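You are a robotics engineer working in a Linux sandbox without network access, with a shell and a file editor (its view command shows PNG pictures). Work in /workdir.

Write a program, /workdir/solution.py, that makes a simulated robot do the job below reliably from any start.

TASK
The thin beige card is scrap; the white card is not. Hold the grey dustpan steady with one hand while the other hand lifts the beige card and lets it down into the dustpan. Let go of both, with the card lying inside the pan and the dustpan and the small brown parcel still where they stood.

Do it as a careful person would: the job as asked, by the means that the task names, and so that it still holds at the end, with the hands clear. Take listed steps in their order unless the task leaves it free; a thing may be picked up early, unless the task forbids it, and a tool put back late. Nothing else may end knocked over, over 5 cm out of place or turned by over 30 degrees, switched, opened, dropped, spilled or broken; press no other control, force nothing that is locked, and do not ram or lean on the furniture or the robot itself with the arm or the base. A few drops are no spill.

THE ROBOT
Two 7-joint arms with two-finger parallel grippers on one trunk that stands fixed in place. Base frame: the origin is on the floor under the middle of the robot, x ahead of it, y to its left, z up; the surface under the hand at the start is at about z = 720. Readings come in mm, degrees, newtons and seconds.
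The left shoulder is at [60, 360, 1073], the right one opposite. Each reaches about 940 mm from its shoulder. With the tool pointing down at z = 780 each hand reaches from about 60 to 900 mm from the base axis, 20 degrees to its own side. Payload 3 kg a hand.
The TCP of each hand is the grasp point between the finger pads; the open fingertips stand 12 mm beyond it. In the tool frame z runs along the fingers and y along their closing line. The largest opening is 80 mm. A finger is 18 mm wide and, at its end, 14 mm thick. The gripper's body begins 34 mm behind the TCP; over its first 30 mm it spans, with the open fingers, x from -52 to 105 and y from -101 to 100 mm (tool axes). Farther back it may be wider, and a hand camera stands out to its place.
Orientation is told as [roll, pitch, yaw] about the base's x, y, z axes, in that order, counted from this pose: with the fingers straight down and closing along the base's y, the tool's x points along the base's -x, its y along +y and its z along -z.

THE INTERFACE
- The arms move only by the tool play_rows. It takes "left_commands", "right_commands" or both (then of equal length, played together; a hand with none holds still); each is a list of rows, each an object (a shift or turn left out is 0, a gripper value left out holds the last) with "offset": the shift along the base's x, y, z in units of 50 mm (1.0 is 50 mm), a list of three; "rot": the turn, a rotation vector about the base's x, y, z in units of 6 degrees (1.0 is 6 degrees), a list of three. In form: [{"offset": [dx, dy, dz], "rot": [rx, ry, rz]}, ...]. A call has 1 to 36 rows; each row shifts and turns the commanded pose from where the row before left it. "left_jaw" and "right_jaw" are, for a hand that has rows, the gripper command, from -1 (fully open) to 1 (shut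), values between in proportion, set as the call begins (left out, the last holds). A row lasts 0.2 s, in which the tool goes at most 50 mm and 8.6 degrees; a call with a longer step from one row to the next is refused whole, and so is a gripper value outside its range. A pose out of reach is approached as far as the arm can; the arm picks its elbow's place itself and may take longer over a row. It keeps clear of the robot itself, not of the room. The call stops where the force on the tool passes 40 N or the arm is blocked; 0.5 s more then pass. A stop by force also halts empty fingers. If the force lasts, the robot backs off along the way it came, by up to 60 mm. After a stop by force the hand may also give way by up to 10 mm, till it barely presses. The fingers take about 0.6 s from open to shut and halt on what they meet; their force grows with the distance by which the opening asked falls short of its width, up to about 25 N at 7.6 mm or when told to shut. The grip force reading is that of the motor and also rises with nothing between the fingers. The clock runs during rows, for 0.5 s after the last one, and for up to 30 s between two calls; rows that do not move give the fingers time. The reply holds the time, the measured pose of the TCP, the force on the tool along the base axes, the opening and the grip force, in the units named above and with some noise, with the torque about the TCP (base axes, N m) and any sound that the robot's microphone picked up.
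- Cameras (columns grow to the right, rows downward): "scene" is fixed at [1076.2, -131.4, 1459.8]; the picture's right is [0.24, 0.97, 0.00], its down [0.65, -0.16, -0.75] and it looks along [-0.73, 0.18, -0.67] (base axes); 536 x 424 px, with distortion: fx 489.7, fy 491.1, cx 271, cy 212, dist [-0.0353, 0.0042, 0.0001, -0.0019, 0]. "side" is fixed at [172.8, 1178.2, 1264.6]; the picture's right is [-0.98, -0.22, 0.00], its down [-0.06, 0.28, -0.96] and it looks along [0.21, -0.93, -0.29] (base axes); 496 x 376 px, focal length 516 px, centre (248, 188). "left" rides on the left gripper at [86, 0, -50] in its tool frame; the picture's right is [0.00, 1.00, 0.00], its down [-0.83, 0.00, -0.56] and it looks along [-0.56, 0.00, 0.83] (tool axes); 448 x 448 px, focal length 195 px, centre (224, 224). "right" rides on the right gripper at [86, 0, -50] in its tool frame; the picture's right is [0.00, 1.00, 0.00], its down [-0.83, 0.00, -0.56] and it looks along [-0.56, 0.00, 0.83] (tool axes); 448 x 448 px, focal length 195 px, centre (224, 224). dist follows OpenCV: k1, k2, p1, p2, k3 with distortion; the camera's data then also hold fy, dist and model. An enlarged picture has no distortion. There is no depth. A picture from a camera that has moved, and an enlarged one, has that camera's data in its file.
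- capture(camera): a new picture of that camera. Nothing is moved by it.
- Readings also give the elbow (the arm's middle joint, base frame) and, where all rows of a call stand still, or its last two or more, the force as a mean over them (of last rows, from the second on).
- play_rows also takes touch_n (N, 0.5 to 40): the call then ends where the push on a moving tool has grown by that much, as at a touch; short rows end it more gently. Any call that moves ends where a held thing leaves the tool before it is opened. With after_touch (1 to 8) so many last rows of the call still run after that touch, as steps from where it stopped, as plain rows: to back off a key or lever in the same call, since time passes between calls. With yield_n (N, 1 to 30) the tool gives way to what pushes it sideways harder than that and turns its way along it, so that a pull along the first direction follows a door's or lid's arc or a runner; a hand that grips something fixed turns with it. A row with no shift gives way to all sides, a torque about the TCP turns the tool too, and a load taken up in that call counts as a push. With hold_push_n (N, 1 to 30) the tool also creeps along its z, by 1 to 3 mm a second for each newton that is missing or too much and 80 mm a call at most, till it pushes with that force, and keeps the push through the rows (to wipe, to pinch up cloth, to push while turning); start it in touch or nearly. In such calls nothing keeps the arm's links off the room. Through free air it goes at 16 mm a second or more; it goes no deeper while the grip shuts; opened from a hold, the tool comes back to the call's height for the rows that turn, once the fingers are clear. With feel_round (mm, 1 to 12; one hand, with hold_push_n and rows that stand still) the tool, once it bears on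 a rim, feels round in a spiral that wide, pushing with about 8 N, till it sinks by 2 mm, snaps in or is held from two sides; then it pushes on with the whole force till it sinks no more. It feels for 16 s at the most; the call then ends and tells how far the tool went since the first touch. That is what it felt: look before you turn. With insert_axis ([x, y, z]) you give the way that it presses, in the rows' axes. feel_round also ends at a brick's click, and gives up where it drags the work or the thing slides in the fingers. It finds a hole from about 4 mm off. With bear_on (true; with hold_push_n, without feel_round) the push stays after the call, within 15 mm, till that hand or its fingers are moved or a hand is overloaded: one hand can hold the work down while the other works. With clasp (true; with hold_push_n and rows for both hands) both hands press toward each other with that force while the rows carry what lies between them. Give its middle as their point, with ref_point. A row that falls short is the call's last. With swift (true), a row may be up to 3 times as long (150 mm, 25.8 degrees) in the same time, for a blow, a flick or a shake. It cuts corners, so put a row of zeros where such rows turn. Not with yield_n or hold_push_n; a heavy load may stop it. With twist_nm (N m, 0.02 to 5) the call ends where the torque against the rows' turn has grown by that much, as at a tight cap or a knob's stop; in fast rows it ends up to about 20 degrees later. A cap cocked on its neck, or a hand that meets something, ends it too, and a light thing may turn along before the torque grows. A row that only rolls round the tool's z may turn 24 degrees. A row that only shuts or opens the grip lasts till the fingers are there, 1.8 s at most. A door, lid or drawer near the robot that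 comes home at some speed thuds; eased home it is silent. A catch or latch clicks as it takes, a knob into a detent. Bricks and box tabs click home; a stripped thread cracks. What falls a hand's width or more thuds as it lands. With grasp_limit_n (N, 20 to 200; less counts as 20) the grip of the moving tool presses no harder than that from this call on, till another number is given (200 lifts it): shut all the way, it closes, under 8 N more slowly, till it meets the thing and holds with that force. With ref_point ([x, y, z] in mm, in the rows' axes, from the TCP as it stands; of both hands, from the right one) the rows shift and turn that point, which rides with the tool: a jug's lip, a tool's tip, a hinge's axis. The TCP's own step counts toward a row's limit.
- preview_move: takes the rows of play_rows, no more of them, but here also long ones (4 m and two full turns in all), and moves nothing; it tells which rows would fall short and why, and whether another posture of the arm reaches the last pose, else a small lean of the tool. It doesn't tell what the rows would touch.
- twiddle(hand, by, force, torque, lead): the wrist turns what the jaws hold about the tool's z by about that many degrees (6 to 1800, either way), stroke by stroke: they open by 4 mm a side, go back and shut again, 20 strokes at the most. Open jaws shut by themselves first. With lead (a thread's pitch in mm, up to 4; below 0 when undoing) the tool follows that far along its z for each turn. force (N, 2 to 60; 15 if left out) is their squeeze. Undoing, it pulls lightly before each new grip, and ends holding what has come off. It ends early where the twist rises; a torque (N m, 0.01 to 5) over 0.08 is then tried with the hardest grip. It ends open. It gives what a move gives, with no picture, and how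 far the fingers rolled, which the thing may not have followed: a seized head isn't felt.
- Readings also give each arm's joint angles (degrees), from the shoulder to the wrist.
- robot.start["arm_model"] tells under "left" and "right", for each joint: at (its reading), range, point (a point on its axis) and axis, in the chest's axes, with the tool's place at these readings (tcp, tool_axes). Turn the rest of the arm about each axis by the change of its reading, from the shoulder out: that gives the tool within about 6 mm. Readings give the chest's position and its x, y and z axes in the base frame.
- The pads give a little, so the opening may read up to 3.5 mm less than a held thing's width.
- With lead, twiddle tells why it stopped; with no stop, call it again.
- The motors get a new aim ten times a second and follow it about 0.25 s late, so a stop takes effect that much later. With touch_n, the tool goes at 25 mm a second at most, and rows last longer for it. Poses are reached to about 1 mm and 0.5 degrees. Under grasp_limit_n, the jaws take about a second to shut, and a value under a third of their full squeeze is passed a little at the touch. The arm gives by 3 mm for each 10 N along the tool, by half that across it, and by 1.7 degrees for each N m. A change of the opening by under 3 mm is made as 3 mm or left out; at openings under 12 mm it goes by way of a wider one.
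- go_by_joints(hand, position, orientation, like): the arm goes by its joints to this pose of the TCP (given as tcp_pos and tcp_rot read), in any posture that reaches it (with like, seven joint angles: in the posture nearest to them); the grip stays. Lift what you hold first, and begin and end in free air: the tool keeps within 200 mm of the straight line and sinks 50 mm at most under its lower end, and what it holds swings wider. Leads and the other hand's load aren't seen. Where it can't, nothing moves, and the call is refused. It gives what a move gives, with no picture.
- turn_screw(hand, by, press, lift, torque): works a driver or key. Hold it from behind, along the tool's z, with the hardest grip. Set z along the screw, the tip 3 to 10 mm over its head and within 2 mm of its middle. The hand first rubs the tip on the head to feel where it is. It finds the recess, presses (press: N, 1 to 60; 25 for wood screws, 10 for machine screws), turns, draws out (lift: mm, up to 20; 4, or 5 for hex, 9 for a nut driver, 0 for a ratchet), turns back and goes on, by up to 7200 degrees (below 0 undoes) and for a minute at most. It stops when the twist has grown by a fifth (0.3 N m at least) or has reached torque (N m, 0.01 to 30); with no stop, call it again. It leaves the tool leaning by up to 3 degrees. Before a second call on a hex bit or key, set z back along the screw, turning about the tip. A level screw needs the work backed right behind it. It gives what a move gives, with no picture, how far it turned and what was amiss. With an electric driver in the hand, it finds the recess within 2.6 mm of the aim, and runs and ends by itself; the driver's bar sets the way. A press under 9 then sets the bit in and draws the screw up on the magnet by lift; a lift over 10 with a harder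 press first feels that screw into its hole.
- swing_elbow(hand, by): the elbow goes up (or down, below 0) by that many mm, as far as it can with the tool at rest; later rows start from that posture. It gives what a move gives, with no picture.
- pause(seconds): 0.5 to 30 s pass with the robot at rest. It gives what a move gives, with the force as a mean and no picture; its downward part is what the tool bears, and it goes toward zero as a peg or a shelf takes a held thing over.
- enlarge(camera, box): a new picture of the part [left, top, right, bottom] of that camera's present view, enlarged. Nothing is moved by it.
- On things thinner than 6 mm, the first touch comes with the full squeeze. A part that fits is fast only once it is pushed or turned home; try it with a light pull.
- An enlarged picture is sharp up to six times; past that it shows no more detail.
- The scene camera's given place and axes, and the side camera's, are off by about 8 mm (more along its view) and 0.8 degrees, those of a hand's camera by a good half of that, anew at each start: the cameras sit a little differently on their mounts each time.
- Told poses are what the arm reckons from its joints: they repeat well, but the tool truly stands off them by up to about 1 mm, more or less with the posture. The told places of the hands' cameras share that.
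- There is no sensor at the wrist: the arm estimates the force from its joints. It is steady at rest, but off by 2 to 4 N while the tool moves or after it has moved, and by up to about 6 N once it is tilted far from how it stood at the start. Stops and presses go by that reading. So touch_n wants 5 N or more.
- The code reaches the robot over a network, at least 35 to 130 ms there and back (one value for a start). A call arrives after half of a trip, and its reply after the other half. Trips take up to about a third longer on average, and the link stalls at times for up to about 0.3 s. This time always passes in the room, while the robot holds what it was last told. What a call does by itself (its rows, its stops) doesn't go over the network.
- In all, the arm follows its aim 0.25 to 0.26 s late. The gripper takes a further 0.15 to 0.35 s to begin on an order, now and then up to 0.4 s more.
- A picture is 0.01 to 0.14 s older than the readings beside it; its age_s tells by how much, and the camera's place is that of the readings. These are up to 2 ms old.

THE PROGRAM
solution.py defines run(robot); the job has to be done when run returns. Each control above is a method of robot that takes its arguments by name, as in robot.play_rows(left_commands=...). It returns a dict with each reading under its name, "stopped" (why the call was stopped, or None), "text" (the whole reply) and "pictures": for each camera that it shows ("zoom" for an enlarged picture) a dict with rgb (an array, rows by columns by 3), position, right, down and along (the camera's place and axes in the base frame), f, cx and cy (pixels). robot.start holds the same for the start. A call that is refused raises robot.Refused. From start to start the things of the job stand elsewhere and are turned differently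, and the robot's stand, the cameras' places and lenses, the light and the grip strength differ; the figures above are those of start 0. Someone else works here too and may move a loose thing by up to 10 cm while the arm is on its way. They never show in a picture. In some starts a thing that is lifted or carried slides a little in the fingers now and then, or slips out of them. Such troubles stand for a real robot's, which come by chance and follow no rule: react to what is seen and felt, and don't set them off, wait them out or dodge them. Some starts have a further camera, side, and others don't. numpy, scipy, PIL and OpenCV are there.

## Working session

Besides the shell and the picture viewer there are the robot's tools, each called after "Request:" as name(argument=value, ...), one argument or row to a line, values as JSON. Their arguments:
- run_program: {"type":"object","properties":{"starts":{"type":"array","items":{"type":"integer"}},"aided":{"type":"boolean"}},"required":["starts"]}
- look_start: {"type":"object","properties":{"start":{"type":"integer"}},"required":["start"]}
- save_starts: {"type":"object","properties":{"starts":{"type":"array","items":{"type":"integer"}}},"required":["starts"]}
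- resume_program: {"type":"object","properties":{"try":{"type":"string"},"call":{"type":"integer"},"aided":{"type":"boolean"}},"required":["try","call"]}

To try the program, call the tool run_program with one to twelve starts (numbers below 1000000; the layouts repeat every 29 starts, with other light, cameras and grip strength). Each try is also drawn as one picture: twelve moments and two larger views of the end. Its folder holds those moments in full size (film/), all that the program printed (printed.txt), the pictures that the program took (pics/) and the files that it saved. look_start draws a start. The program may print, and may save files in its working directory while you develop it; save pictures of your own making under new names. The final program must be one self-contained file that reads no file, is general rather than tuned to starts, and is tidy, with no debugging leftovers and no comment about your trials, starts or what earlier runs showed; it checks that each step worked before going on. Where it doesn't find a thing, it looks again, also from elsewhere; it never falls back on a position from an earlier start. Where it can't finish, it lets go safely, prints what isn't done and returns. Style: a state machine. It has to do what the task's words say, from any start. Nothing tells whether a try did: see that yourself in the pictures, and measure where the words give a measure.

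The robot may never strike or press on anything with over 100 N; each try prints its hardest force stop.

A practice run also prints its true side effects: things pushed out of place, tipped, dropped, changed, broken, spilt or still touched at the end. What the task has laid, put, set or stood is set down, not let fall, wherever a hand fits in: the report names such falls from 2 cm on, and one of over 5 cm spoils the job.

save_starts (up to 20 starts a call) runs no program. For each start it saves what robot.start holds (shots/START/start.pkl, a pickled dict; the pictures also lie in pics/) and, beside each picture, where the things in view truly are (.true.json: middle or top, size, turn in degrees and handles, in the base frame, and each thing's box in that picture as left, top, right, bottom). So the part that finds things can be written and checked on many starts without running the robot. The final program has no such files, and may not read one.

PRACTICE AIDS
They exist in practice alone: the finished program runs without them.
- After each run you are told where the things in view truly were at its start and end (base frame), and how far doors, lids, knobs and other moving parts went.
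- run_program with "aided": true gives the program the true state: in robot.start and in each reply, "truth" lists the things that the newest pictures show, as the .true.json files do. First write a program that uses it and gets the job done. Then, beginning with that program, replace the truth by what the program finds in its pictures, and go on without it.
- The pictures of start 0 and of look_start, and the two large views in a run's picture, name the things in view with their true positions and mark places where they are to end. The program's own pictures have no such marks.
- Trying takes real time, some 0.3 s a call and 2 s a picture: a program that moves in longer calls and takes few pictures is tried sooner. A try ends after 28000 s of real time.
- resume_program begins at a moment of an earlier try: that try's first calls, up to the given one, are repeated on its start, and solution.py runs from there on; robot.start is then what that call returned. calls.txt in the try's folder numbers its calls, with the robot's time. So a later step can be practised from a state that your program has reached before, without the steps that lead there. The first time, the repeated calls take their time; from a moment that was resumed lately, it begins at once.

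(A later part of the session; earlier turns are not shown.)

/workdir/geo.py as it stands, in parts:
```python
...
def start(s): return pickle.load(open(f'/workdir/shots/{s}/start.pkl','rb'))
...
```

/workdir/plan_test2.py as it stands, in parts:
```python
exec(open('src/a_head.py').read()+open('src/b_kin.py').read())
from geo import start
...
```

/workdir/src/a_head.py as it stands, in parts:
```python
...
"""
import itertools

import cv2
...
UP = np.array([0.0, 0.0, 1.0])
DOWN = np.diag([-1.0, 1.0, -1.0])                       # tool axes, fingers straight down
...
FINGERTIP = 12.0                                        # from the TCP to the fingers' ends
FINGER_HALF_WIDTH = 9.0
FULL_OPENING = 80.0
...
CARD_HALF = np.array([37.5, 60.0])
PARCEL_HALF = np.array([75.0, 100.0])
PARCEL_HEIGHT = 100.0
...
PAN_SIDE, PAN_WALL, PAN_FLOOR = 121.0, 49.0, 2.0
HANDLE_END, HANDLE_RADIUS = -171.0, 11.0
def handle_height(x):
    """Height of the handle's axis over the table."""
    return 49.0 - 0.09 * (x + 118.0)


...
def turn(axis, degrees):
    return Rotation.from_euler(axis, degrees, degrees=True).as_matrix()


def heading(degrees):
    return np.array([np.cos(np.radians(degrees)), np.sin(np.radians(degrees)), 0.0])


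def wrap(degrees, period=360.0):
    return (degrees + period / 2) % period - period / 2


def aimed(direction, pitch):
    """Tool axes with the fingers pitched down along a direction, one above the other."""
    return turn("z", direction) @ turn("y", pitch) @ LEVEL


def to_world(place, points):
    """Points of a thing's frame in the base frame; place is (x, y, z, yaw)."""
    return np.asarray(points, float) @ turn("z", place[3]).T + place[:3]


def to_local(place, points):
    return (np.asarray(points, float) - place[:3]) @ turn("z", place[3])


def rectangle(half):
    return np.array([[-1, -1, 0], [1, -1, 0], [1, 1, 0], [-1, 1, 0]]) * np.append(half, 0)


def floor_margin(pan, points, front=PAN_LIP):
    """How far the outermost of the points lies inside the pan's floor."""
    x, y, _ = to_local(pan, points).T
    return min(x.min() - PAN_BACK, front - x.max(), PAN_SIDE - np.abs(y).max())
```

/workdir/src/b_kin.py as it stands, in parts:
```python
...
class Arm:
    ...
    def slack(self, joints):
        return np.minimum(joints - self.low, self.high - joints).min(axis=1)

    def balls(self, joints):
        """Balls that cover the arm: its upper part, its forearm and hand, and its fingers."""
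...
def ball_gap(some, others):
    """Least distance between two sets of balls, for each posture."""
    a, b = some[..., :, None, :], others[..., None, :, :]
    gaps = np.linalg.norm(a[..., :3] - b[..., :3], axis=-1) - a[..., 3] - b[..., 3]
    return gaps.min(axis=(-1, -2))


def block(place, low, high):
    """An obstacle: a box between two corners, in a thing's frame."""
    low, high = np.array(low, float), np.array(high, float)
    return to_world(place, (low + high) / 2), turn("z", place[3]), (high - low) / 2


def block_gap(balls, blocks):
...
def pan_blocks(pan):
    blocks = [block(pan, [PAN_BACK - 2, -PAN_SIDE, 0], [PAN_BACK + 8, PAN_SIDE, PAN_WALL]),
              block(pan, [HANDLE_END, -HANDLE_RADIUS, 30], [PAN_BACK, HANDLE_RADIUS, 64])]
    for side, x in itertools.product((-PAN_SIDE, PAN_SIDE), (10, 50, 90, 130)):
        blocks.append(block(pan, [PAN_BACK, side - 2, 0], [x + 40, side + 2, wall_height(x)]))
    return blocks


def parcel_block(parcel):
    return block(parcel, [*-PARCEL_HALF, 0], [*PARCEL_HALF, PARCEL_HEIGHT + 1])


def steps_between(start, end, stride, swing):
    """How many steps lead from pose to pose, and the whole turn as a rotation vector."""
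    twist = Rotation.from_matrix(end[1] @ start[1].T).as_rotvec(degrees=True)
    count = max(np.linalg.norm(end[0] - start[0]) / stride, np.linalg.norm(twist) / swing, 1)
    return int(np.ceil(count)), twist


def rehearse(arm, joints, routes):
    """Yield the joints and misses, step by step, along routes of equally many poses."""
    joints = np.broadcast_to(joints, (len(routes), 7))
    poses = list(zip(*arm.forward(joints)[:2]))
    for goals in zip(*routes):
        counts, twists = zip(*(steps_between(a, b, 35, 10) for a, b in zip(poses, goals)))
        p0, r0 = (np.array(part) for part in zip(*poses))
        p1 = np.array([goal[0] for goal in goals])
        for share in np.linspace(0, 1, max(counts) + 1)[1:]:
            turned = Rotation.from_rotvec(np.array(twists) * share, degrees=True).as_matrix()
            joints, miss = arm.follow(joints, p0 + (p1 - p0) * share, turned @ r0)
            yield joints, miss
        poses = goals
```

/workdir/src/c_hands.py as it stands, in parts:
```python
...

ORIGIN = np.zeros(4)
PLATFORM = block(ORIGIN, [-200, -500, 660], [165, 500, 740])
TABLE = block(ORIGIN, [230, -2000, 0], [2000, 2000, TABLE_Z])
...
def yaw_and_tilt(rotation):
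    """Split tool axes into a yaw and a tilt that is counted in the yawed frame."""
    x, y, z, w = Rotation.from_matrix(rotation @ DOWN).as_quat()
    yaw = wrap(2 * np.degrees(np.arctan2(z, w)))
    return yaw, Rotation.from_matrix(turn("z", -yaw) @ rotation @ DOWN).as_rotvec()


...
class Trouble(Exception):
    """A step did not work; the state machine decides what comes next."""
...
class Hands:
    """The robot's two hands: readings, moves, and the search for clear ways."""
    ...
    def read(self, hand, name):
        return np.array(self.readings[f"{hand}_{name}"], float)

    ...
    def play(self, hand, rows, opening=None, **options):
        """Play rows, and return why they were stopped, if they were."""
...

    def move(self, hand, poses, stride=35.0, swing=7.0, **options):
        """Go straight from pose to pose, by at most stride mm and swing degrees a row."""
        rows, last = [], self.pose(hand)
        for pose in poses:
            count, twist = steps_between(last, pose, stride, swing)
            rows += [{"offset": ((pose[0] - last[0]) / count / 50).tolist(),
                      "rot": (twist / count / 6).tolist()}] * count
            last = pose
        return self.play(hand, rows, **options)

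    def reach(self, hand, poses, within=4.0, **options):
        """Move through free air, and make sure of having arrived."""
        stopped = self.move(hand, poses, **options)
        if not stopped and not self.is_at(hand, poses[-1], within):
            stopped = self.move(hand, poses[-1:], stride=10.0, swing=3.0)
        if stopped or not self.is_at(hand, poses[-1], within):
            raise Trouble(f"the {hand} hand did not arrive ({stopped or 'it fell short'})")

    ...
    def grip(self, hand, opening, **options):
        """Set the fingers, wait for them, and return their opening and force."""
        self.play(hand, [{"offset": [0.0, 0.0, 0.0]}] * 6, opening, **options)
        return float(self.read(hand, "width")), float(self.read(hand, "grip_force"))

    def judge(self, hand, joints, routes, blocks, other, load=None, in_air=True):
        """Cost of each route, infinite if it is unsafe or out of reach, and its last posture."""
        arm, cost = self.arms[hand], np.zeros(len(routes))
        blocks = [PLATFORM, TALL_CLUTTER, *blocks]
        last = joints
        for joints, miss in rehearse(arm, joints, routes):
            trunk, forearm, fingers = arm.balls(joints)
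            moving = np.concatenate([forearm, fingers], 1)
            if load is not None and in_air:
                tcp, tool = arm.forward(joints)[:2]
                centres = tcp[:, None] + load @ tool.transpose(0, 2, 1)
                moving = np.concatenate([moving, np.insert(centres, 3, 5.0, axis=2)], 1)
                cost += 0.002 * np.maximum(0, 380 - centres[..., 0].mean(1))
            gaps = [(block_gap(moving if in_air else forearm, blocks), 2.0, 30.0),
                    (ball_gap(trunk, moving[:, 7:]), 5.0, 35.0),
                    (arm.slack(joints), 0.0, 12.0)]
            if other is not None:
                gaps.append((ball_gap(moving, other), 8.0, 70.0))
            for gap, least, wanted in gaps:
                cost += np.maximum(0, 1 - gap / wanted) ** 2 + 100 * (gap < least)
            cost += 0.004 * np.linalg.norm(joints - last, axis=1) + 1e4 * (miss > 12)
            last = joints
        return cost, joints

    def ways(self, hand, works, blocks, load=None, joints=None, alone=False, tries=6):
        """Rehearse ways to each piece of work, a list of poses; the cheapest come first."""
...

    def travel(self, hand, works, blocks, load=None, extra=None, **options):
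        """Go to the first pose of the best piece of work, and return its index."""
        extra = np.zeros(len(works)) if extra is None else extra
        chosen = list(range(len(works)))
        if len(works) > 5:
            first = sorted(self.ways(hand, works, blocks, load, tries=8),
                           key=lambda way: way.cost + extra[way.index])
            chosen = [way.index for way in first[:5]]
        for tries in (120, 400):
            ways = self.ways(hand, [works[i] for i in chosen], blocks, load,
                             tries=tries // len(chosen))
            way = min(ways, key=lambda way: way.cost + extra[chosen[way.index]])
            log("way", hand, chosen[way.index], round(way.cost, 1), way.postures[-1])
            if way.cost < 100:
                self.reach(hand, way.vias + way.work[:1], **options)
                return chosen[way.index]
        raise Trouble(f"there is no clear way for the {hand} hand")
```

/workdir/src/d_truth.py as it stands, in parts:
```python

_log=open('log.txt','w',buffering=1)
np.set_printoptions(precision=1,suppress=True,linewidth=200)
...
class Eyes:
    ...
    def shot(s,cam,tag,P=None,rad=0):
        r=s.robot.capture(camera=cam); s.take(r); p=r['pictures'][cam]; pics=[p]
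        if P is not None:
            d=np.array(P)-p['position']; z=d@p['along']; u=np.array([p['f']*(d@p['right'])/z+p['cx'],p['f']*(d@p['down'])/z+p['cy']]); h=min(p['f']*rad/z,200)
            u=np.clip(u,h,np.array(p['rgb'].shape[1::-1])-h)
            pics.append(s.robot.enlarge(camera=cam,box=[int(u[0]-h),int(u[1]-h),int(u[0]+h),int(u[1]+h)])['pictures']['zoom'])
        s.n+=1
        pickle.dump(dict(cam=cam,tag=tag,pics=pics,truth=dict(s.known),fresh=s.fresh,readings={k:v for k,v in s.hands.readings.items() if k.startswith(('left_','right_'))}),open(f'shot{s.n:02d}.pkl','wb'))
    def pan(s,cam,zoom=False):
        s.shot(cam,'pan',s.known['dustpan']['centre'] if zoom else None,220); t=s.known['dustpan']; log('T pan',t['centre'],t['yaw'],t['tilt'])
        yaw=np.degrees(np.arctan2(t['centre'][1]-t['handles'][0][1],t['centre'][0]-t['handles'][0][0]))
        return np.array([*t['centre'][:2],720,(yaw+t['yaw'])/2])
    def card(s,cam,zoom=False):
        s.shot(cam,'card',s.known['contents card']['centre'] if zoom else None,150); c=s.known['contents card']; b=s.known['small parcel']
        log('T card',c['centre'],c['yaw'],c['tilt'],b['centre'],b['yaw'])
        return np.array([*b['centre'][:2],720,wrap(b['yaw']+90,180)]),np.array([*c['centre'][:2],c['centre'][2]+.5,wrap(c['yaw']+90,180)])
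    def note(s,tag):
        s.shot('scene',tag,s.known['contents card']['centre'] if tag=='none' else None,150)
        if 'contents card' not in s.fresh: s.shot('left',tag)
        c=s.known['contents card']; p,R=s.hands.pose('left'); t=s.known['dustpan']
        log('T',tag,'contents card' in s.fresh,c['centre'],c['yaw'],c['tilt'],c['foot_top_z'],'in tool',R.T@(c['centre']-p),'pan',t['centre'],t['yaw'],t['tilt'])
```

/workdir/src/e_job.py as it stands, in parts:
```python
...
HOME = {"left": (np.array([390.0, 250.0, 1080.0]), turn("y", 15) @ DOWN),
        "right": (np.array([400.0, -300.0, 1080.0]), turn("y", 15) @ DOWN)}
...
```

```bash
cd /workdir && cat > plan4.py <<'EOF'
import sys,time
src=''.join(open(f'src/{n}.py').read() for n in ('a_head','b_kin','c_hands','e_job'))
exec(src)
def log(*a): pass
from geo import start
np.set_printoptions(precision=0,suppress=True,linewidth=200)
class R: pass
r=R(); r.start=start(0); H=Hands(r)
for h in H.arms:
    for q,m in rehearse(H.arms[h],H.arms[h].zero,[[HOME[h]]]): pass
    H.readings[h+'_joint angles']=q[0]
D=[10,20,25,30,40,50,60,70,80,90]
print('        ',D)
for px in (400,450,500):
  for py in (200,250,300):
    parcel=np.array([px,py,720,0.]); blocks=[parcel_block(parcel)]
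    for y in (-45,):
        works=[]
        for d in D:
            p=np.array([px-75-12.5,py+y,839.]); Rr=aimed(d,15)
            works.append([(p-70*heading(d+90)-30*heading(d)+UP*100,aimed(d,40)),(p-35*heading(d),Rr),(p,Rr)])
        W=sorted(H.ways('left',works,blocks,alone=True,tries=30),key=lambda w:w.index)
        def g(w):
            tr,fo,fi=H.arms['left'].balls(w.postures[-1:])
            return f"{min(w.cost,999):.0f}/{H.arms['left'].slack(w.postures).min():.0f}/{block_gap(fo,blocks)[0]:.0f}"
        print(px,py,y,' '.join(g(w) for w in W))
EOF
OMP_NUM_THREADS=1 python3 plan4.py
```

```text
         [10, 20, 25, 30, 40, 50, 60, 70, 80, 90]
400 200 -45 4/8/46 1/12/40 1/16/36 1/19/32 1/24/25 1/29/18 2/32/13 2/32/8 205/31/-2 408/30/-10
400 250 -45 999/3/46 6/5/40 3/7/36 1/10/32 1/15/25 1/20/18 1/25/13 2/30/8 103/30/-2 205/29/-10
400 300 -45 999/3/43 999/3/30 999/3/19 10/3/32 2/7/25 1/12/18 1/17/13 2/22/8 104/26/-2 306/29/-10
450 200 -45 1/11/46 1/16/40 1/18/36 1/21/32 1/27/25 1/32/18 2/37/13 3/38/8 205/36/-2 409/34/-10
450 250 -45 8/5/46 2/9/40 1/12/36 1/14/32 1/19/25 1/25/18 2/30/13 2/35/8 205/35/-2 408/34/-10
450 300 -45 21/3/46 11/3/40 8/5/36 4/8/32 1/13/25 1/18/18 1/23/13 2/28/8 104/33/-2 306/34/-10
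500 200 -45 1/13/46 1/19/40 1/22/36 1/25/32 1/30/25 1/36/18 1/41/13 2/41/8 205/41/-2 408/39/-10
500 250 -45 2/10/46 1/12/40 1/15/36 1/18/32 1/24/25 1/29/18 2/34/13 2/40/8 205/40/-2 408/39/-10
500 300 -45 7/5/46 4/6/40 2/9/36 1/12/32 1/18/25 1/23/18 2/28/13 2/33/8 205/39/-2 408/39/-10
```

```bash
cd /workdir && grep -h -i "dustpan\|grip\|width" runs/004_start15/printed.txt runs/004_start15/log.txt runs/004_start6/log.txt 2>/dev/null | cut -c1-220 | head -20; grep -n "roll\|be\b" e2.py | head
```

```text
left jaw 1 w 0.0 grip 28.4 F [0.2, -0.9, -1.2] M [0.16, 0.07, 0.0] [ 379.9  249.5 1079.7]
left jaw -1 w 80.1 grip 0.1 F [0.2, -0.9, -1.2] M [0.15, 0.08, -0.01] [ 379.9  249.5 1079.7]
right jaw 1 w 27.2 grip 41.5 F [-0.4, -1.5, 1.9] M [-0.53, -0.33, 0.06] [ 318.9 -209.7  768.9]
left jaw 1 w 0.0 grip 39.1 F [-2.6, -0.3, 1.9] M [0.03, -0.19, -0.46] [362.4 203.8 840.2]
left jaw 1 w 0.0 grip 17.7 F [0.0, -0.3, -0.3] M [-0.01, 0.17, -0.14] [ 379.4  249.2 1079.7]
left jaw -1 w 79.9 grip 0.2 F [0.0, -0.2, -0.3] M [-0.02, 0.17, -0.13] [ 379.4  249.2 1079.7]
right jaw 1 w 27.7 grip 21.8 F [-0.2, -0.8, 1.8] M [-0.22, -0.11, 0.05] [ 384.  -202.4  768.8]
left jaw 1 w 0.3 grip 22.3 F [0.4, 2.8, 1.7] M [-0.25, 0.14, -0.35] [412.8 203.8 839.9]
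```

```bash
cd /workdir && for s in 15 6; do grep -A6 "right jaw 1" runs/004_start$s/printed.txt runs/004_start$s/log.txt -h 2>/dev/null | cut -c1-250 | head -8; python3 - <<EOF
import json,glob
for f in sorted(glob.glob('runs/004_start$s/pics/*.true.json')):
    for t in json.load(open(f))['things']:
        if t['name']=='dustpan': print(f[-22:],t['centre'],t['yaw'],t['tilt'],t['foot_top_z'])
EOF
done; ls runs/004_start15
```

```text
right jaw 1 w 27.2 grip 41.5 F [-0.4, -1.5, 1.9] M [-0.53, -0.33, 0.06] [ 318.9 -209.7  768.9]
TRUTH held [([400.0, 244.0, 820.0], -90.0, 0, array([-85.9,  -5.8, 246.1]))] [([436.0, -229.0, 753.0], -9.0), ([450.0, 250.0, 770.0], -90.0)]
left t 18.0 at [342.6 183.  965.4] err [0.6 0.2 0.5] 0.4 deg F [-2.9, 2.4, 1.6] w 80.1 q [18.9, -2.9, 47.4, 156.0, -64.2, 88.0, 54.8] pics []
left t 19.6 at [342.1 182.9 844. ] err [ 0.1  0.1 -0.9] 0.6 deg F [-2.5, 1.2, 2.1] w 80.1 q [23.7, 29.5, 38.8, 147.8, -76.4, 99.4, 75.6] pics []
TRUTH pre [([400.0, 244.0, 820.0], -90.0, 0, array([-1.3, -8.9, 87.1]))] [([436.0, -229.0, 753.0], -9.0), ([450.0, 250.0, 770.0], -90.0)]
left t 21.1 at [363.  204.2 840.2] err [0.5 0.2 0.8] 0.3 deg F [-3.0, 0.1, 0.9] w 80.1 q [20.9, 28.0, 36.5, 149.7, -81.0, 96.5, 74.9] pics []
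left jaw 1 w 0.0 grip 39.1 F [-2.6, -0.3, 1.9] M [0.03, -0.19, -0.46] [362.4 203.8 840.2]
right jaw 1 w 27.7 grip 21.8 F [-0.2, -0.8, 1.8] M [-0.22, -0.11, 0.05] [ 384.  -202.4  768.8]
TRUTH held [([450.0, 244.0, 820.0], -90.0, 0, array([-135.4,   -6.1,  232.6]))] [([501.0, -227.0, 752.0], -12.0), ([500.0, 250.0, 770.0], -90.0)]
left t 17.7 at [392.1 183.2 965.4] err [0.1 0.4 0.5] 0.1 deg F [-1.0, 2.5, 0.6] w 79.9 q [11.0, 1.7, 47.8, 152.2, -72.8, 88.1, 53.8] pics []
left t 19.2 at [391.7 183.5 844.7] err [-0.3  0.7 -0.2] 0.2 deg F [-0.9, 2.6, 1.2] w 79.9 q [17.2, 30.7, 38.8, 144.8, -83.7, 99.3, 71.4] pics []
TRUTH pre [([450.0, 244.0, 820.0], -90.0, 0, array([-1.7, -8.9, 87.1]))] [([501.0, -227.0, 752.0], -12.0), ([500.0, 250.0, 770.0], -90.0)]
left t 20.5 at [412.4 203.9 839.7] err [-0.1 -0.1  0.3] 0.1 deg F [0.1, 1.8, 2.2] w 79.9 q [15.0, 30.2, 36.3, 145.6, -87.8, 97.1, 71.0] pics []
left jaw 1 w 0.3 grip 22.3 F [0.4, 2.8, 1.7] M [-0.25, 0.14, -0.35] [412.8 203.8 839.9]
calls.txt
film
film.png
log.txt
pics
printed.txt
solution.py
```

```bash
cd /workdir && python3 - <<'EOF'
s=open('src/a_head.py').read()
s=s.replace('''def floor_margin(''','''def outside(place, half, points):
    """How far points lie outside a rectangle, seen from above; negative within it."""
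    over = np.abs(to_local(place, points)[..., :2]) - half
    return np.linalg.norm(np.maximum(over, 0), axis=-1) + np.minimum(over.max(axis=-1), 0)


def apart(place, other, radius=60.0):
    """How far two places of a thing differ, at most, within a radius of its middle."""
    turned = np.radians(abs(wrap(place[3] - other[3])))
    return np.linalg.norm(place[:3] - other[:3]) + radius * turned


def floor_margin(''')
s=s.replace("import itertools\n","import collections\nimport itertools\n")
open('src/a_head.py','w').write(s)
s=open('src/b_kin.py').read()
s=s.replace('''def steps_between(''','''def card_block(card):
    return block(card, [*-CARD_HALF, -1], [*CARD_HALF, 1])


def steps_between(''')
s=s.replace('''def rehearse(''','''def rows_between(start, poses, stride, swing):
    """Rows that go straight from pose to pose, by at most stride mm and swing degrees each."""
    rows = []
    for pose in poses:
        count, twist = steps_between(start, pose, stride, swing)
        rows += [{"offset": ((pose[0] - start[0]) / count / 50).tolist(),
                  "rot": (twist / count / 6).tolist()}] * count
        start = pose
    return rows


def rehearse(''')
open('src/b_kin.py','w').write(s)
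s=open('src/c_hands.py').read()
a=s.index('    def move(self'); b=s.index('    def reach(self')
s=s[:a]+'''    def move(self, hand, poses, stride=35.0, swing=7.0, **options):
        return self.play(hand, rows_between(self.pose(hand), poses, stride, swing), **options)

'''+s[b:]
s=s.replace('''self.play(hand, [{"offset": [0.0, 0.0, 0.0]}] * 6, opening, **options)''','''self.play(hand, [STILL] * 6, opening, **options)''')
s=s.replace("ORIGIN = np.zeros(4)\n",'STILL = {"offset": [0.0, 0.0, 0.0]}\nORIGIN = np.zeros(4)\n')
a=s.index('    def travel(self')
s=s[:a]+'''    def in_reach(self, hand, poses):
        """Whether the robot's own preview finds every pose in reach."""
        rows = rows_between(self.pose(hand), poses, 120.0, 30.0)[:36]
        try:
            return "fall short" not in self.robot.preview_move(**{f"{hand}_commands": rows})["text"]
        except self.robot.Refused:
            return False

    def choose(self, hand, works, blocks, load=None, extra=None):
        """The best clear way to one of the pieces of work, or None."""
        extra = np.zeros(len(works)) if extra is None else np.asarray(extra)
        order = list(range(len(works)))
        if len(works) > 4:
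            order = [way.index for way in sorted(self.ways(hand, works, blocks, load, tries=8),
                                                 key=lambda way: way.cost + extra[way.index])]
        for count, tries in ((4, 100), (12, 400)) if works else ():
            chosen = order[:count]
            ways = self.ways(hand, [works[i] for i in chosen], blocks, load,
                             tries=tries // len(chosen))
            for way in ways:
                way.index = chosen[way.index]
            for way in sorted(ways, key=lambda way: way.cost + extra[way.index]):
                log("way", hand, way.index, round(way.cost, 1), round(extra[way.index], 1), way.postures[-1])
                if way.cost < UNSAFE and self.in_reach(hand, way.vias + way.work):
                    return way
        return None

    def travel(self, hand, works, blocks, load=None, extra=None, **options):
        """Go to the first pose of the best piece of work, and return its index."""
        way = self.choose(hand, works, blocks, load, extra)
        if way is None:
            raise Trouble(f"there is no clear way for the {hand} hand")
        self.reach(hand, way.vias + way.work[:1], **options)
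        return way.index
'''
s=s.replace("+ 100 * (gap < least)","+ UNSAFE * (gap < least)").replace('ORIGIN = np.zeros(4)\n','UNSAFE = 100.0              # the cost of a way that may touch something\nORIGIN = np.zeros(4)\n')
open('src/c_hands.py','w').write(s)
EOF
cat > src/e_job.py <<'EOF'

# ---------------------------------------------------------------- the pieces of work

HOME = {"left": (np.array([390.0, 250.0, 1080.0]), turn("y", 15) @ DOWN),
        "right": (np.array([400.0, -300.0, 1080.0]), turn("y", 15) @ DOWN)}

SLIDE_OPENING = 32.0        # between the two fingertips that slide the card
SLIDE_SPOT = 20.0           # they press this far beyond the card's middle
PINCH_PITCH = 15.0
FIRM_DEPTH = 22.0           # of the card between the fingers, for carrying it
BALANCE = 11.0              # the card's middle stays this far inside the parcel's edge
LAY_PITCH = 70.0
LAY_GAP = 4.0               # under the card's edge when the fingers begin to open

# Where the fingers cross the card's near side, their angle to it, and how far they go.
Grasp = collections.namedtuple("Grasp", "along skew depth")
Hold = collections.namedtuple("Hold", "spot axes opening width cost")
Lay = collections.namedtuple("Lay", "foot direction cost")


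def holds():
    """Ways to hold the pan, in its own frame: by the handle, or else by a side wall."""
    for x, lean, roll, side in itertools.product((-105, -135), (-15, 0, 15, 28), (-12, 0, 12),
                                                 (0, 180)):
        if lean <= 0 or x < -120:
            axes = turn("x", roll) @ turn("y", -lean) @ turn("z", side) @ DOWN
            yield Hold([x, 0, handle_height(x)], axes, 70.0, 2 * HANDLE_RADIUS,
                       0.4 * abs(roll) + side / 45)
    for y, lean in itertools.product((-PAN_SIDE, PAN_SIDE), (35, 45)):
        yield Hold([100, y, 23], turn("y", lean) @ DOWN, 36.0, 2.0, 12.0)


def holding(pan, hold):
    """Poses over the hold and at it."""
    position, rotation = to_world(pan, hold.spot), turn("z", pan[3]) @ hold.axes
    return [(position + UP * 55, rotation), (position, rotation)]


def sliding(card, shift, lean, side):
    """Poses to press two fingertips on the card, shift it, and leave it."""
    rotation = turn("z", card[3]) @ turn("y", lean) @ turn("z", side) @ DOWN
    corner = FINGER_HALF_WIDTH * np.sign(lean) * turn("z", card[3]) @ turn("y", lean)[:, 0]
    first = to_world(card, [SLIDE_SPOT, 0, 0.5]) - FINGERTIP * rotation[:, 2] - corner
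    return [(position, rotation)
            for position in (first + UP * 60, first, first + shift, first + shift + UP * 60)]


def lower_fingertip(card, grasp):
    """Points across the lower finger's end as it comes up under the card."""
    direction = card[3] + grasp.skew
    middle = to_world(card, [-CARD_HALF[0], grasp.along, 0]) + grasp.depth * heading(direction)
    return middle + np.outer(np.linspace(-1, 1, 7), FINGER_HALF_WIDTH * heading(direction + 90))


def deepest(card, parcel, along, skew, gap):
    """The deepest grasp at this spot that keeps the lower finger a gap from the parcel."""
    for depth in np.arange(FIRM_DEPTH, 0.0, -0.5):
        grasp = Grasp(along, skew, depth)
        if outside(parcel, PARCEL_HALF, lower_fingertip(card, grasp)).min() >= gap:
            break
    return grasp


def firm_grasp(card, parcel):
    """A square, deep grasp near the middle of the card's side, if it overhangs enough."""
    grasps = [deepest(card, parcel, along, 0.0, 3.0) for along in np.arange(-28.0, 29.0, 4.0)]
    best = max(grasps, key=lambda grasp: grasp.depth - 0.12 * abs(grasp.along))
    return best if best.depth >= FIRM_DEPTH - 4 else None


def pinching(card, grasp):
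    """Poses to look from, to come from, and to pinch at; the lower finger tips the card up."""
    direction, pitch = card[3] + grasp.skew, np.radians(PINCH_PITCH)
    ahead, rotation = heading(direction), aimed(direction, PINCH_PITCH)
    tip = lower_fingertip(card, grasp).mean(axis=0)
    length = ((to_world(card, rectangle(CARD_HALF)) - tip) @ ahead).max()
    rise = min(length * np.sin(pitch), 25.0) + 1.5
    position = tip + rotation @ [0, rise / np.cos(pitch), -FINGERTIP]
    lookout = position - 60 * heading(direction + 90) - 30 * ahead + UP * 100
    return [(lookout, aimed(direction, PINCH_PITCH + 30)),
            (position - (grasp.depth + 16) * ahead, rotation), (position, rotation)]


def turns(card, parcel):
    """Ways to take the card by its rim and turn it out over the edge for a firm grasp."""
    rims = [deepest(card, parcel, along, direction - card[3], 1.5)
            for along, direction in itertools.product((-44, -30), (15, 24, 33, 42))]
    for skew, y in itertools.product((18, 28, 38), (-66, -40)):
        spot = to_world(parcel, [BALANCE - PARCEL_HALF[0], y, 0])
        goal = np.array([spot[0], spot[1], card[2], skew])
        firm = firm_grasp(goal, parcel)
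        for rim in rims if firm else ():
            rim = rim._replace(depth=min(rim.depth, 12.0))
            if (rim.depth >= 4 and abs(rim.skew) < 50
                    and outside(parcel, PARCEL_HALF, lower_fingertip(goal, rim)).min() >= 4):
                poses = pinching(card, rim) + pinching(goal, rim)[:0:-1] + pinching(goal, firm)[1:]
                yield rim, goal, poses, 0.05 * (abs(rim.skew) + skew) + 0.3 * (12 - rim.depth)


def held_card(grasp):
    """Points of the firmly held card in tool axes."""
    xs = np.linspace(-CARD_HALF[1], CARD_HALF[1], 4) - grasp.along
    zs = np.linspace(0, 2 * CARD_HALF[0], 3) - grasp.depth + FINGERTIP
    return np.array([[x, 0, z] for x in xs for z in zs])


def leaning(lay, grasp, slope, opening, rest):
    """The pose in which the card stands on its far side and leans on the lower finger.

    rest is the distance of the card's near side from that finger's end.
    """
    rotation = aimed(lay.direction, LAY_PITCH)
    contact = lay.foot + aimed(lay.direction, slope) @ [grasp.along, 0, -2 * CARD_HALF[0]]
    return contact + rotation @ [0, opening / 2, rest - FINGERTIP], rotation


def laying(lay, grasp):
    """Poses over the pan, with the card's far side just over the floor, and with the card low."""
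    position, rotation = leaning(lay, grasp, LAY_PITCH, 0, grasp.depth)
    return [(position + UP * 60, rotation), (position + UP * LAY_GAP, rotation),
            leaning(lay, grasp, 13, FULL_OPENING, 12)]


def lays(pan, grasp):
    """Places in the pan for the card's far side, with room for the card and the hand."""
    for direction in pan[3] + np.arange(0.0, 360.0, 15.0):
        ahead, across = heading(direction), heading(direction + 90)
        card = np.array([side * CARD_HALF[1] * across - back * ahead
                         for side in (-1, 1) for back in (0, 2 * CARD_HALF[0])])
        hand = np.array([(grasp.along + side) * across - 160 * ahead for side in (-30, 30)])
        spots = []
        for x, y in itertools.product(range(-20, 126, 10), range(-100, 101, 10)):
            foot = to_world(pan, [x, y, PAN_FLOOR])
            margin = min(floor_margin(pan, foot + card), floor_margin(pan, foot + hand, 230))
            if margin >= 16:
                spots.append((min(margin, 32), foot))
        picks = {max(range(len(spots)), key=lambda i: 3 * spots[i][0] + spots[i][1] @ heading(d))
                 for d in pan[3] + np.array([0, 180])} if spots else ()
        for margin, foot in (spots[i] for i in picks):
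            yield Lay(foot, direction, 0.25 * (32 - margin))


# ---------------------------------------------------------------- the job

class Job:
    """The state machine: each state does one step, checks it, and names the next state."""

    def __init__(self, robot):
        self.hands = Hands(robot)
        self.eyes = Eyes(robot, self.hands)
        self.pan = self.parcel = self.card = None
        self.hold = self.grasp = self.lay = None
        self.empty_force = None

    def blocks(self):
        blocks = [] if self.pan is None else pan_blocks(self.pan)
        blocks += [] if self.parcel is None else [parcel_block(self.parcel)]
        return blocks + ([] if self.card is None or self.grasp else [card_block(self.card)])

    def pan_has_moved(self, tolerance):
        before, self.pan = self.pan, self.eyes.pan("right")
        return apart(before, self.pan, 140.0) > tolerance

    def card_has_moved(self, tolerance):
        card, parcel = self.card, self.parcel
        self.parcel, self.card = self.eyes.card("left")
        return max(apart(card, self.card), apart(parcel, self.parcel)) > tolerance

    def has_card(self):
        return self.hands.read("left", "grip_force") > 1.12 * self.empty_force

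    def survey(self):
        for hand in ("left", "right"):
            self.hands.travel(hand, [[HOME[hand]]], self.blocks())
        self.empty_force = self.hands.grip("left", 0)[1]
        self.hands.grip("left", FULL_OPENING)
        self.pan = self.eyes.pan("right", True)
        self.parcel, self.card = self.eyes.card("left", True)
        return self.hold_pan

    def crowding(self, options):
        """For each hold, the cost of the left hand's work beside it."""
        hands, blocks = self.hands, self.blocks()
        card = np.append(to_world(self.parcel, [BALANCE - PARCEL_HALF[0], -50, PARCEL_HEIGHT]), 35)
        grasp = Grasp(8.0, 0.0, FIRM_DEPTH)
        taking = hands.ways("left", [pinching(card, grasp)], blocks, alone=True, tries=40)[0]
        places = list(lays(self.pan, grasp))
        ways = hands.ways("left", [laying(lay, grasp) for lay in places], blocks,
                          joints=taking.postures[0], alone=True)
        lay_costs = np.array([way.cost % UNSAFE + way.cost // 100 + places[way.index].cost
                              for way in ways])
        at_lay = hands.balls("left", np.array([way.postures[-1] for way in ways]))
        at_parcel = hands.balls("left", taking.postures)
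        costs = np.zeros(len(options))
        for way in hands.ways("right", [holding(self.pan, hold) for hold in options], blocks,
                              alone=True):
            balls = hands.balls("right", way.postures[-1:])
            gaps = np.minimum(ball_gap(balls, at_lay), ball_gap(balls, at_parcel).min())
            costs[way.index] = (lay_costs + 110 * np.maximum(0, 1 - gaps / 65) ** 2).min()
        return costs

    def hold_pan(self):
        hands = self.hands
        options = list(holds())
        extra = self.crowding(options) + [hold.cost for hold in options]
        hold = options[hands.travel("right", [holding(self.pan, hold) for hold in options],
                                    self.blocks(), extra=extra)]
        log("hold", hold.spot, yaw_and_tilt(hold.axes))
        hands.grip("right", hold.opening)
        if self.pan_has_moved(15.0):
            return self.hold_pan
        hands.reach("right", holding(self.pan, hold), stride=12.0)
        if self.pan_has_moved(7.0):
            hands.shift("right", UP * 55, stride=15.0)
            return self.hold_pan
        log("grip", hands.grip("right", 0, grasp_limit_n=20), hands.read("right", "force"))
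        self.hold = hold
        self.pan_has_moved(5.0)
        return self.choose_step

    def choose_step(self):
        if firm_grasp(self.card, self.parcel) and self.card[3] > 10:
            return self.pinch_card
        if any(turns(self.card, self.parcel)):
            return self.turn_card
        return self.slide_card

    def slide_card(self):
        hands = self.hands
        x, y, _ = to_local(self.parcel, self.card[:3])
        shift = turn("z", self.parcel[3]) @ [BALANCE - PARCEL_HALF[0] - x,
                                             np.clip(y, -35, -5) - y, 0]
        options = list(itertools.product((0, 15, 28), (0, 180)))
        works = [sliding(self.card, shift, *option) for option in options]
        option = options[hands.travel("left", works, self.blocks(), opening=SLIDE_OPENING)]
        if self.card_has_moved(8.0):
            return self.choose_step
        position, rotation = sliding(self.card, shift, *option)[1]
        hands.reach("left", [(position + UP * 12, rotation)], stride=15.0)
        hands.reach("left", [(position + UP * 3, rotation)], stride=2.0)
        if self.card_has_moved(6.0):
            hands.shift("left", UP * 57, stride=15.0)
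            return self.choose_step
        hands.play("left", [STILL] * 2)
        free = hands.read("left", "force")[2]
        count = int(np.ceil(np.linalg.norm(shift) / 10))
        stroke = rows_between((np.zeros(3), DOWN), [(shift / count, DOWN)], 1.5, 1.0) + [STILL] * 2
        for _ in range(count + 40):
            push = hands.read("left", "force")[2] - free
            log(" push", round(push, 1), round(hands.pose("left")[0][2] - position[2], 1))
            if count == 0 or hands.pose("left")[0][2] < position[2] - 4:
                break
            if push < 1.8 or push > 4.8:
                hands.play("left", [{"offset": [0, 0, np.sign(push - 3) * 0.4 / 50]}] + [STILL] * 2)
            else:
                hands.play("left", stroke)
                count -= 1
        hands.shift("left", UP * 60, stride=10.0)
        self.card_has_moved(0.0)
        return self.choose_step

    def close_on_card(self, grasp):
        """From the lookout, go to the card and pinch it; False if it is not held then."""
        hands = self.hands
        poses = pinching(self.card, grasp)
        hands.reach("left", poses[1:2], stride=25.0)
        if self.card_has_moved(5.0):
            return False
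        hands.reach("left", poses[2:], within=2.0, stride=8.0)
        log("pinched", grasp, hands.grip("left", 0), self.empty_force)
        self.eyes.note("pinched")
        if self.has_card():
            return True
        hands.grip("left", FULL_OPENING)
        hands.reach("left", poses[1::-1], stride=15.0)
        self.card_has_moved(0.0)
        return False

    def turn_card(self):
        hands = self.hands
        options = list(turns(self.card, self.parcel))
        rim, goal, _, _ = options[hands.travel(
            "left", [option[2] for option in options], self.blocks(),
            extra=[option[3] for option in options], opening=FULL_OPENING)]
        if self.card_has_moved(10.0):
            return self.choose_step
        rim = deepest(self.card, self.parcel, rim.along, rim.skew, 1.5)
        rim = rim._replace(depth=min(rim.depth, 12.0))
        if self.close_on_card(rim):
            lookout, back, release = pinching(goal, rim)
            hands.reach("left", [release], within=2.0, stride=8.0, swing=4.0)
            self.eyes.note("turned")
            hands.grip("left", FULL_OPENING)
            hands.reach("left", [(back[0] - 10 * back[1][:, 2], back[1]), lookout], stride=15.0)
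            self.card_has_moved(0.0)
            log("goal", goal, self.card)
        return self.choose_step

    def pinch_card(self):
        hands = self.hands
        hands.travel("left", [pinching(self.card, firm_grasp(self.card, self.parcel))],
                     self.blocks(), opening=FULL_OPENING)
        moved = self.card_has_moved(10.0)
        grasp = firm_grasp(self.card, self.parcel)
        if moved or grasp is None or not self.close_on_card(grasp):
            return self.choose_step
        self.grasp = grasp
        position, rotation = hands.pose("left")
        hands.reach("left", [(position + UP * 25, rotation),
                             (position + UP * 70 - 50 * heading(self.parcel[3] + 90), rotation)],
                    stride=20.0)
        return self.carry_card

    def carry_card(self):
        options = list(lays(self.pan, self.grasp))
        self.lay = options[self.hands.travel(
            "left", [laying(lay, self.grasp) for lay in options], self.blocks(),
            held_card(self.grasp), [lay.cost for lay in options])]
        log("lay", to_local(self.pan, self.lay.foot), self.lay.direction, self.hands.read("left", "grip_force"))
        self.eyes.note("carried")
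        return self.lay_card

    def lay_card(self):
        hands, lay, grasp = self.hands, self.lay, self.grasp
        down = laying(lay, grasp)[1]
        hands.reach("left", [(down[0] + UP * 12, down[1])], stride=15.0)
        log("down", hands.move("left", [down], stride=2.0, touch_n=5.0))
        self.eyes.note("down")
        hands.grip("left", 24.0)
        self.grasp = None
        self.eyes.note("loose")
        hands.move("left", [leaning(lay, grasp, 56, 36, 16)], stride=2.0, opening=36)
        hands.move("left", [leaning(lay, grasp, 40, FULL_OPENING, 16)], stride=3.0,
                   opening=FULL_OPENING)
        self.eyes.note("open")
        hands.move("left", [leaning(lay, grasp, slope, FULL_OPENING, rest)
                            for slope, rest in ((30, 16), (20, 15), (13, 12))], stride=5.0)
        self.eyes.note("low")
        hands.shift("left", -15 * heading(lay.direction), stride=3.0)
        self.eyes.note("off")
        hands.shift("left", UP * 110, stride=25.0)
        self.card_has_moved(0.0)
        log("RESULT margin", floor_margin(self.pan, to_world(self.card, rectangle(CARD_HALF))))
        return self.let_go

    def let_go(self):
        hands = self.hands
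        hands.grip("right", self.hold.opening)
        hands.shift("right", UP * 55, stride=15.0)
        for hand in ("left", "right"):
            hands.travel(hand, [[HOME[hand]]], self.blocks(), opening=FULL_OPENING)
        self.eyes.pan("right", True)
        self.eyes.note("end")
        return None

    def run(self):
        state = self.survey
        for _ in range(30):
            log("STATE", state.__name__, self.hands.readings["t"])
            state = state()
            if state is None:
                break


def run(robot):
    Job(robot).run()
EOF
python3 - <<'EOF'
s=open('/workdir/src/d_truth.py').read()
s=s.replace("s.shot(cam,'pan',s.known['dustpan']['centre'] if zoom else None,220)","s.shot(cam,'pan',s.known['dustpan']['centre'] if zoom else None,220)")
s=s.replace("s.known['contents card']['centre'] if zoom else None,150); c=","s.known['contents card']['centre'],150 if zoom else 110); c=")
s=s.replace("""        s.shot('scene',tag,s.known['contents card']['centre'] if tag=='none' else None,150)
        if 'contents card' not in s.fresh: s.shot('left',tag)""","""        s.shot('right' if tag in('down','carried','loose','open','low','off') else 'scene',tag)
        if 'contents card' not in s.fresh: s.shot('left',tag)""")
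open('/workdir/src/d_truth.py','w').write(s)
EOF
cat > build.sh <<'EOF'
cat src/a_head.py src/b_kin.py src/c_hands.py src/d_truth.py src/e_job.py > solution.py
EOF
sh build.sh; python3 -m pyflakes solution.py 2>&1 | head; python3 - <<'EOF'
exec(open('/workdir/solution.py').read().replace("open('log.txt'","open('/tmp/log.txt'"))
parcel=np.array([450,250,720,0.]); card=np.array([400,244,820.5,0.])
for r,g,p,c in turns(card,parcel): print(r,g,firm_grasp(g,parcel),round(c,1))
EOF
```

```text
python3.13: No module named pyflakes
Grasp(along=-44, skew=np.float64(15.0), depth=np.float64(8.5)) [386.  184.  820.5  18. ] Grasp(along=np.float64(8.0), skew=0.0, depth=np.float64(22.0)) 2.7
Grasp(along=-44, skew=np.float64(24.0), depth=np.float64(8.0)) [386.  184.  820.5  18. ] Grasp(along=np.float64(8.0), skew=0.0, depth=np.float64(22.0)) 3.3
Grasp(along=-44, skew=np.float64(33.0), depth=np.float64(7.0)) [386.  184.  820.5  18. ] Grasp(along=np.float64(8.0), skew=0.0, depth=np.float64(22.0)) 4.1
Grasp(along=-44, skew=np.float64(42.0), depth=np.float64(6.5)) [386.  184.  820.5  18. ] Grasp(along=np.float64(8.0), skew=0.0, depth=np.float64(22.0)) 4.6
Grasp(along=-30, skew=np.float64(15.0), depth=np.float64(8.5)) [386.  184.  820.5  18. ] Grasp(along=np.float64(8.0), skew=0.0, depth=np.float64(22.0)) 2.7
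Grasp(along=-30, skew=np.float64(24.0), depth=np.float64(8.0)) [386.  184.  820.5  18. ] Grasp(along=np.float64(8.0), skew=0.0, depth=np.float64(22.0)) 3.3
Grasp(along=-30, skew=np.float64(33.0), depth=np.float64(7.0)) [386.  184.  820.5  18. ] Grasp(along=np.float64(8.0), skew=0.0, depth=np.float64(22.0)) 4.1
Grasp(along=-30, skew=np.float64(42.0), depth=np.float64(6.5)) [386.  184.  820.5  18. ] Grasp(along=np.float64(8.0), skew=0.0, depth=np.float64(22.0)) 4.6
Grasp(along=-30, skew=np.float64(42.0), depth=np.float64(6.5)) [386.  210.  820.5  18. ] Grasp(along=np.float64(8.0), skew=0.0, depth=np.float64(22.0)) 4.6
Grasp(along=-44, skew=np.float64(15.0), depth=np.float64(8.5)) [386.  184.  820.5  28. ] Grasp(along=np.float64(12.0), skew=0.0, depth=np.float64(22.0)) 3.2
Grasp(along=-44, skew=np.float64(24.0), depth=np.float64(8.0)) [386.  184.  820.5  28. ] Grasp(along=np.float64(12.0), skew=0.0, depth=np.float64(22.0)) 3.8
Grasp(along=-44, skew=np.float64(33.0), depth=np.float64(7.0)) [386.  184.  820.5  28. ] Grasp(along=np.float64(12.0), skew=0.0, depth=np.float64(22.0)) 4.6
Grasp(along=-44, skew=np.float64(42.0), depth=np.float64(6.5)) [386.  184.  820.5  28. ] Grasp(along=np.float64(12.0), skew=0.0, depth=np.float64(22.0)) 5.2
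Grasp(along=-30, skew=np.float64(15.0), depth=np.float64(8.5)) [386.  184.  820.5  28. ] Grasp(along=np.float64(12.0), skew=0.0, depth=np.float64(22.0)) 3.2
Grasp(along=-30, skew=np.float64(24.0), depth=np.float64(8.0)) [386.  184.  820.5  28. ] Grasp(along=np.float64(12.0), skew=0.0, depth=np.float64(22.0)) 3.8
Grasp(along=-30, skew=np.float64(33.0), depth=np.float64(7.0)) [386.  184.  820.5  28. ] Grasp(along=np.float64(12.0), skew=0.0, depth=np.float64(22.0)) 4.6
Grasp(along=-30, skew=np.float64(42.0), depth=np.float64(6.5)) [386.  184.  820.5  28. ] Grasp(along=np.float64(12.0), skew=0.0, depth=np.float64(22.0)) 5.2
Grasp(along=-44, skew=np.float64(15.0), depth=np.float64(8.5)) [386.  184.  820.5  38. ] Grasp(along=np.float64(12.0), skew=0.0, depth=np.float64(22.0)) 3.7
Grasp(along=-44, skew=np.float64(24.0), depth=np.float64(8.0)) [386.  184.  820.5  38. ] Grasp(along=np.float64(12.0), skew=0.0, depth=np.float64(22.0)) 4.3
Grasp(along=-44, skew=np.float64(33.0), depth=np.float64(7.0)) [386.  184.  820.5  38. ] Grasp(along=np.float64(12.0), skew=0.0, depth=np.float64(22.0)) 5.1
Grasp(along=-44, skew=np.float64(42.0), depth=np.float64(6.5)) [386.  184.  820.5  38. ] Grasp(along=np.float64(12.0), skew=0.0, depth=np.float64(22.0)) 5.6
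Grasp(along=-30, skew=np.float64(33.0), depth=np.float64(7.0)) [386.  184.  820.5  38. ] Grasp(along=np.float64(12.0), skew=0.0, depth=np.float64(22.0)) 5.1
Grasp(along=-30, skew=np.float64(42.0), depth=np.float64(6.5)) [386.  184.  820.5  38. ] Grasp(along=np.float64(12.0), skew=0.0, depth=np.float64(22.0)) 5.6
```

Request:
run_program(
  starts=[7,10,9],
  aided=true,
)

```text
start 7: the program ran to its end; ended at 99 s after 72 calls; force stops 0; side effects: none; picture: runs/008_start7/film.png
truly, at the start (base frame, mm): dustpan middle [441.0, -291.0, 752.0], turned -4.0 degrees; contents card middle [400.0, 194.0, 820.0], turned -90.0 degrees; small parcel middle [450.0, 200.0, 770.0], turned -90.0 degrees; sponge middle [610.0, -60.0, 736.0]; polythene sleeve middle [660.0, 100.0, 720.0], its own corners [[561.0, 165.0, 720.0], [569.0, 25.0, 720.0], [759.0, 35.0, 720.0], [751.0, 175.0, 720.0]], 100% lying open
truly, at the end (base frame, mm): dustpan middle [441.0, -291.0, 752.0], turned -4.0 degrees; contents card middle [475.0, -365.0, 724.0], turned 175.0 degrees; small parcel middle [450.0, 200.0, 770.0], turned -90.0 degrees; red-ink marker pen middle [635.0, 248.0, 730.0], turned 168.0 degrees
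truly, parts that move: third bench drawer slides from 0 (shut) to 320 (open) mm: 0 at the start, 0 to 0 on the way, 0 at the end; second bench drawer slides from 0 (shut) to 320 (open) mm: 0 at the start, 0 to 0 on the way, 0 at the end; cushion machine switch turns from -10 (shut) to 10 (open) degrees: -10 at the start, -10 to -10 on the way, -10 at the end; tape dispenser lever turns from 0 (shut) to 65 (open) degrees: -0 at the start, -0 to -0 on the way, -0 at the end

start 10: the program ran to its end; ended at 89 s after 72 calls; force stops 0; side effects: none; picture: runs/008_start10/film.png
truly, at the start (base frame, mm): dustpan middle [467.0, -266.0, 752.0], turned -85.0 degrees; contents card middle [400.0, 294.0, 820.0], turned -90.0 degrees; sponge middle [610.0, 40.0, 736.0]; small parcel middle [450.0, 300.0, 770.0], turned -90.0 degrees; polythene sleeve middle [660.0, 200.0, 720.0], its own corners [[562.0, 265.0, 720.0], [569.0, 125.0, 720.0], [759.0, 135.0, 720.0], [751.0, 275.0, 720.0]], 100% lying open; red-ink marker pen middle [635.0, 348.0, 730.0], turned 168.0 degrees; marker cap middle [687.0, 337.0, 731.0], turned 168.0 degrees
truly, at the end (base frame, mm): dustpan middle [468.0, -267.0, 752.0], turned -85.0 degrees; contents card middle [537.0, -299.0, 724.0], turned -88.0 degrees; small parcel middle [450.0, 300.0, 770.0], turned -90.0 degrees; red-ink marker pen middle [635.0, 348.0, 730.0], turned 168.0 degrees
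truly, parts that move: second bench drawer slides from 0 (shut) to 320 (open) mm: 0 at the start, 0 to 0 on the way, 0 at the end; cushion machine switch turns from -10 (shut) to 10 (open) degrees: -10 at the start, -10 to -10 on the way, -10 at the end; tape dispenser lever turns from 0 (shut) to 65 (open) degrees: -0 at the start, -0 to -0 on the way, -0 at the end; start button slides from 0 (shut) to 3 (open) mm: -0 at the start, -0 to -0 on the way, -0 at the end

start 9: the program ran to its end; ended at 93 s after 72 calls; force stops 0; side effects: none; picture: runs/008_start9/film.png
truly, at the start (base frame, mm): dustpan middle [380.0, -388.0, 752.0], turned 111.0 degrees; contents card middle [350.0, 294.0, 820.0], turned -90.0 degrees; sponge middle [560.0, 40.0, 736.0]; polythene sleeve middle [610.0, 200.0, 720.0], its own corners [[511.0, 265.0, 720.0], [519.0, 125.0, 720.0], [709.0, 135.0, 720.0], [701.0, 275.0, 720.0]], 100% lying open; small parcel middle [400.0, 300.0, 770.0], turned -90.0 degrees; cushion machine switch middle [845.0, -370.0, 844.0], turned to -10.0 degrees (shut -10.0, open 10.0); red-ink marker pen middle [585.0, 348.0, 730.0], turned 168.0 degrees; cotton wick middle [835.0, -6.0, 783.0]; start button middle [845.0, -510.0, 843.0], slid to -0.0 (shut 0.0, open 3.0); marker cap middle [637.0, 337.0, 731.0], turned 168.0 degrees; water pot middle [835.0, 4.0, 766.0], turned -90.0 degrees; mug middle [740.0, -630.0, 767.0], turned -50.0 degrees
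truly, at the end (base frame, mm): dustpan middle [379.0, -388.0, 752.0], turned 111.0 degrees; contents card middle [409.0, -334.0, 724.0], turned -74.0 degrees; small parcel middle [400.0, 300.0, 770.0], turned -90.0 degrees; red-ink marker pen middle [585.0, 348.0, 730.0], turned 168.0 degrees; polythene sleeve middle [610.0, 200.0, 720.0], its own corners [[511.0, 265.0, 720.0], [519.0, 125.0, 720.0], [709.0, 135.0, 720.0], [701.0, 275.0, 720.0]], 100% lying open; sponge middle [560.0, 40.0, 736.0]; marker cap middle [637.0, 337.0, 731.0], turned 168.0 degrees
truly, parts that move: cushion machine switch turns from -10 (shut) to 10 (open) degrees: -10 at the start, -10 to -10 on the way, -10 at the end; start button slides from 0 (shut) to 3 (open) mm: -0 at the start, -0 to -0 on the way, -0 at the end; small spray bottle trigger turns from 0 (shut) to 20 (open) degrees: -0 at the start, -0 to -0 on the way, -0 at the end; second bench drawer slides from 0 (shut) to 320 (open) mm: 0 at the start, 0 to 0 on the way, 0 at the end
```

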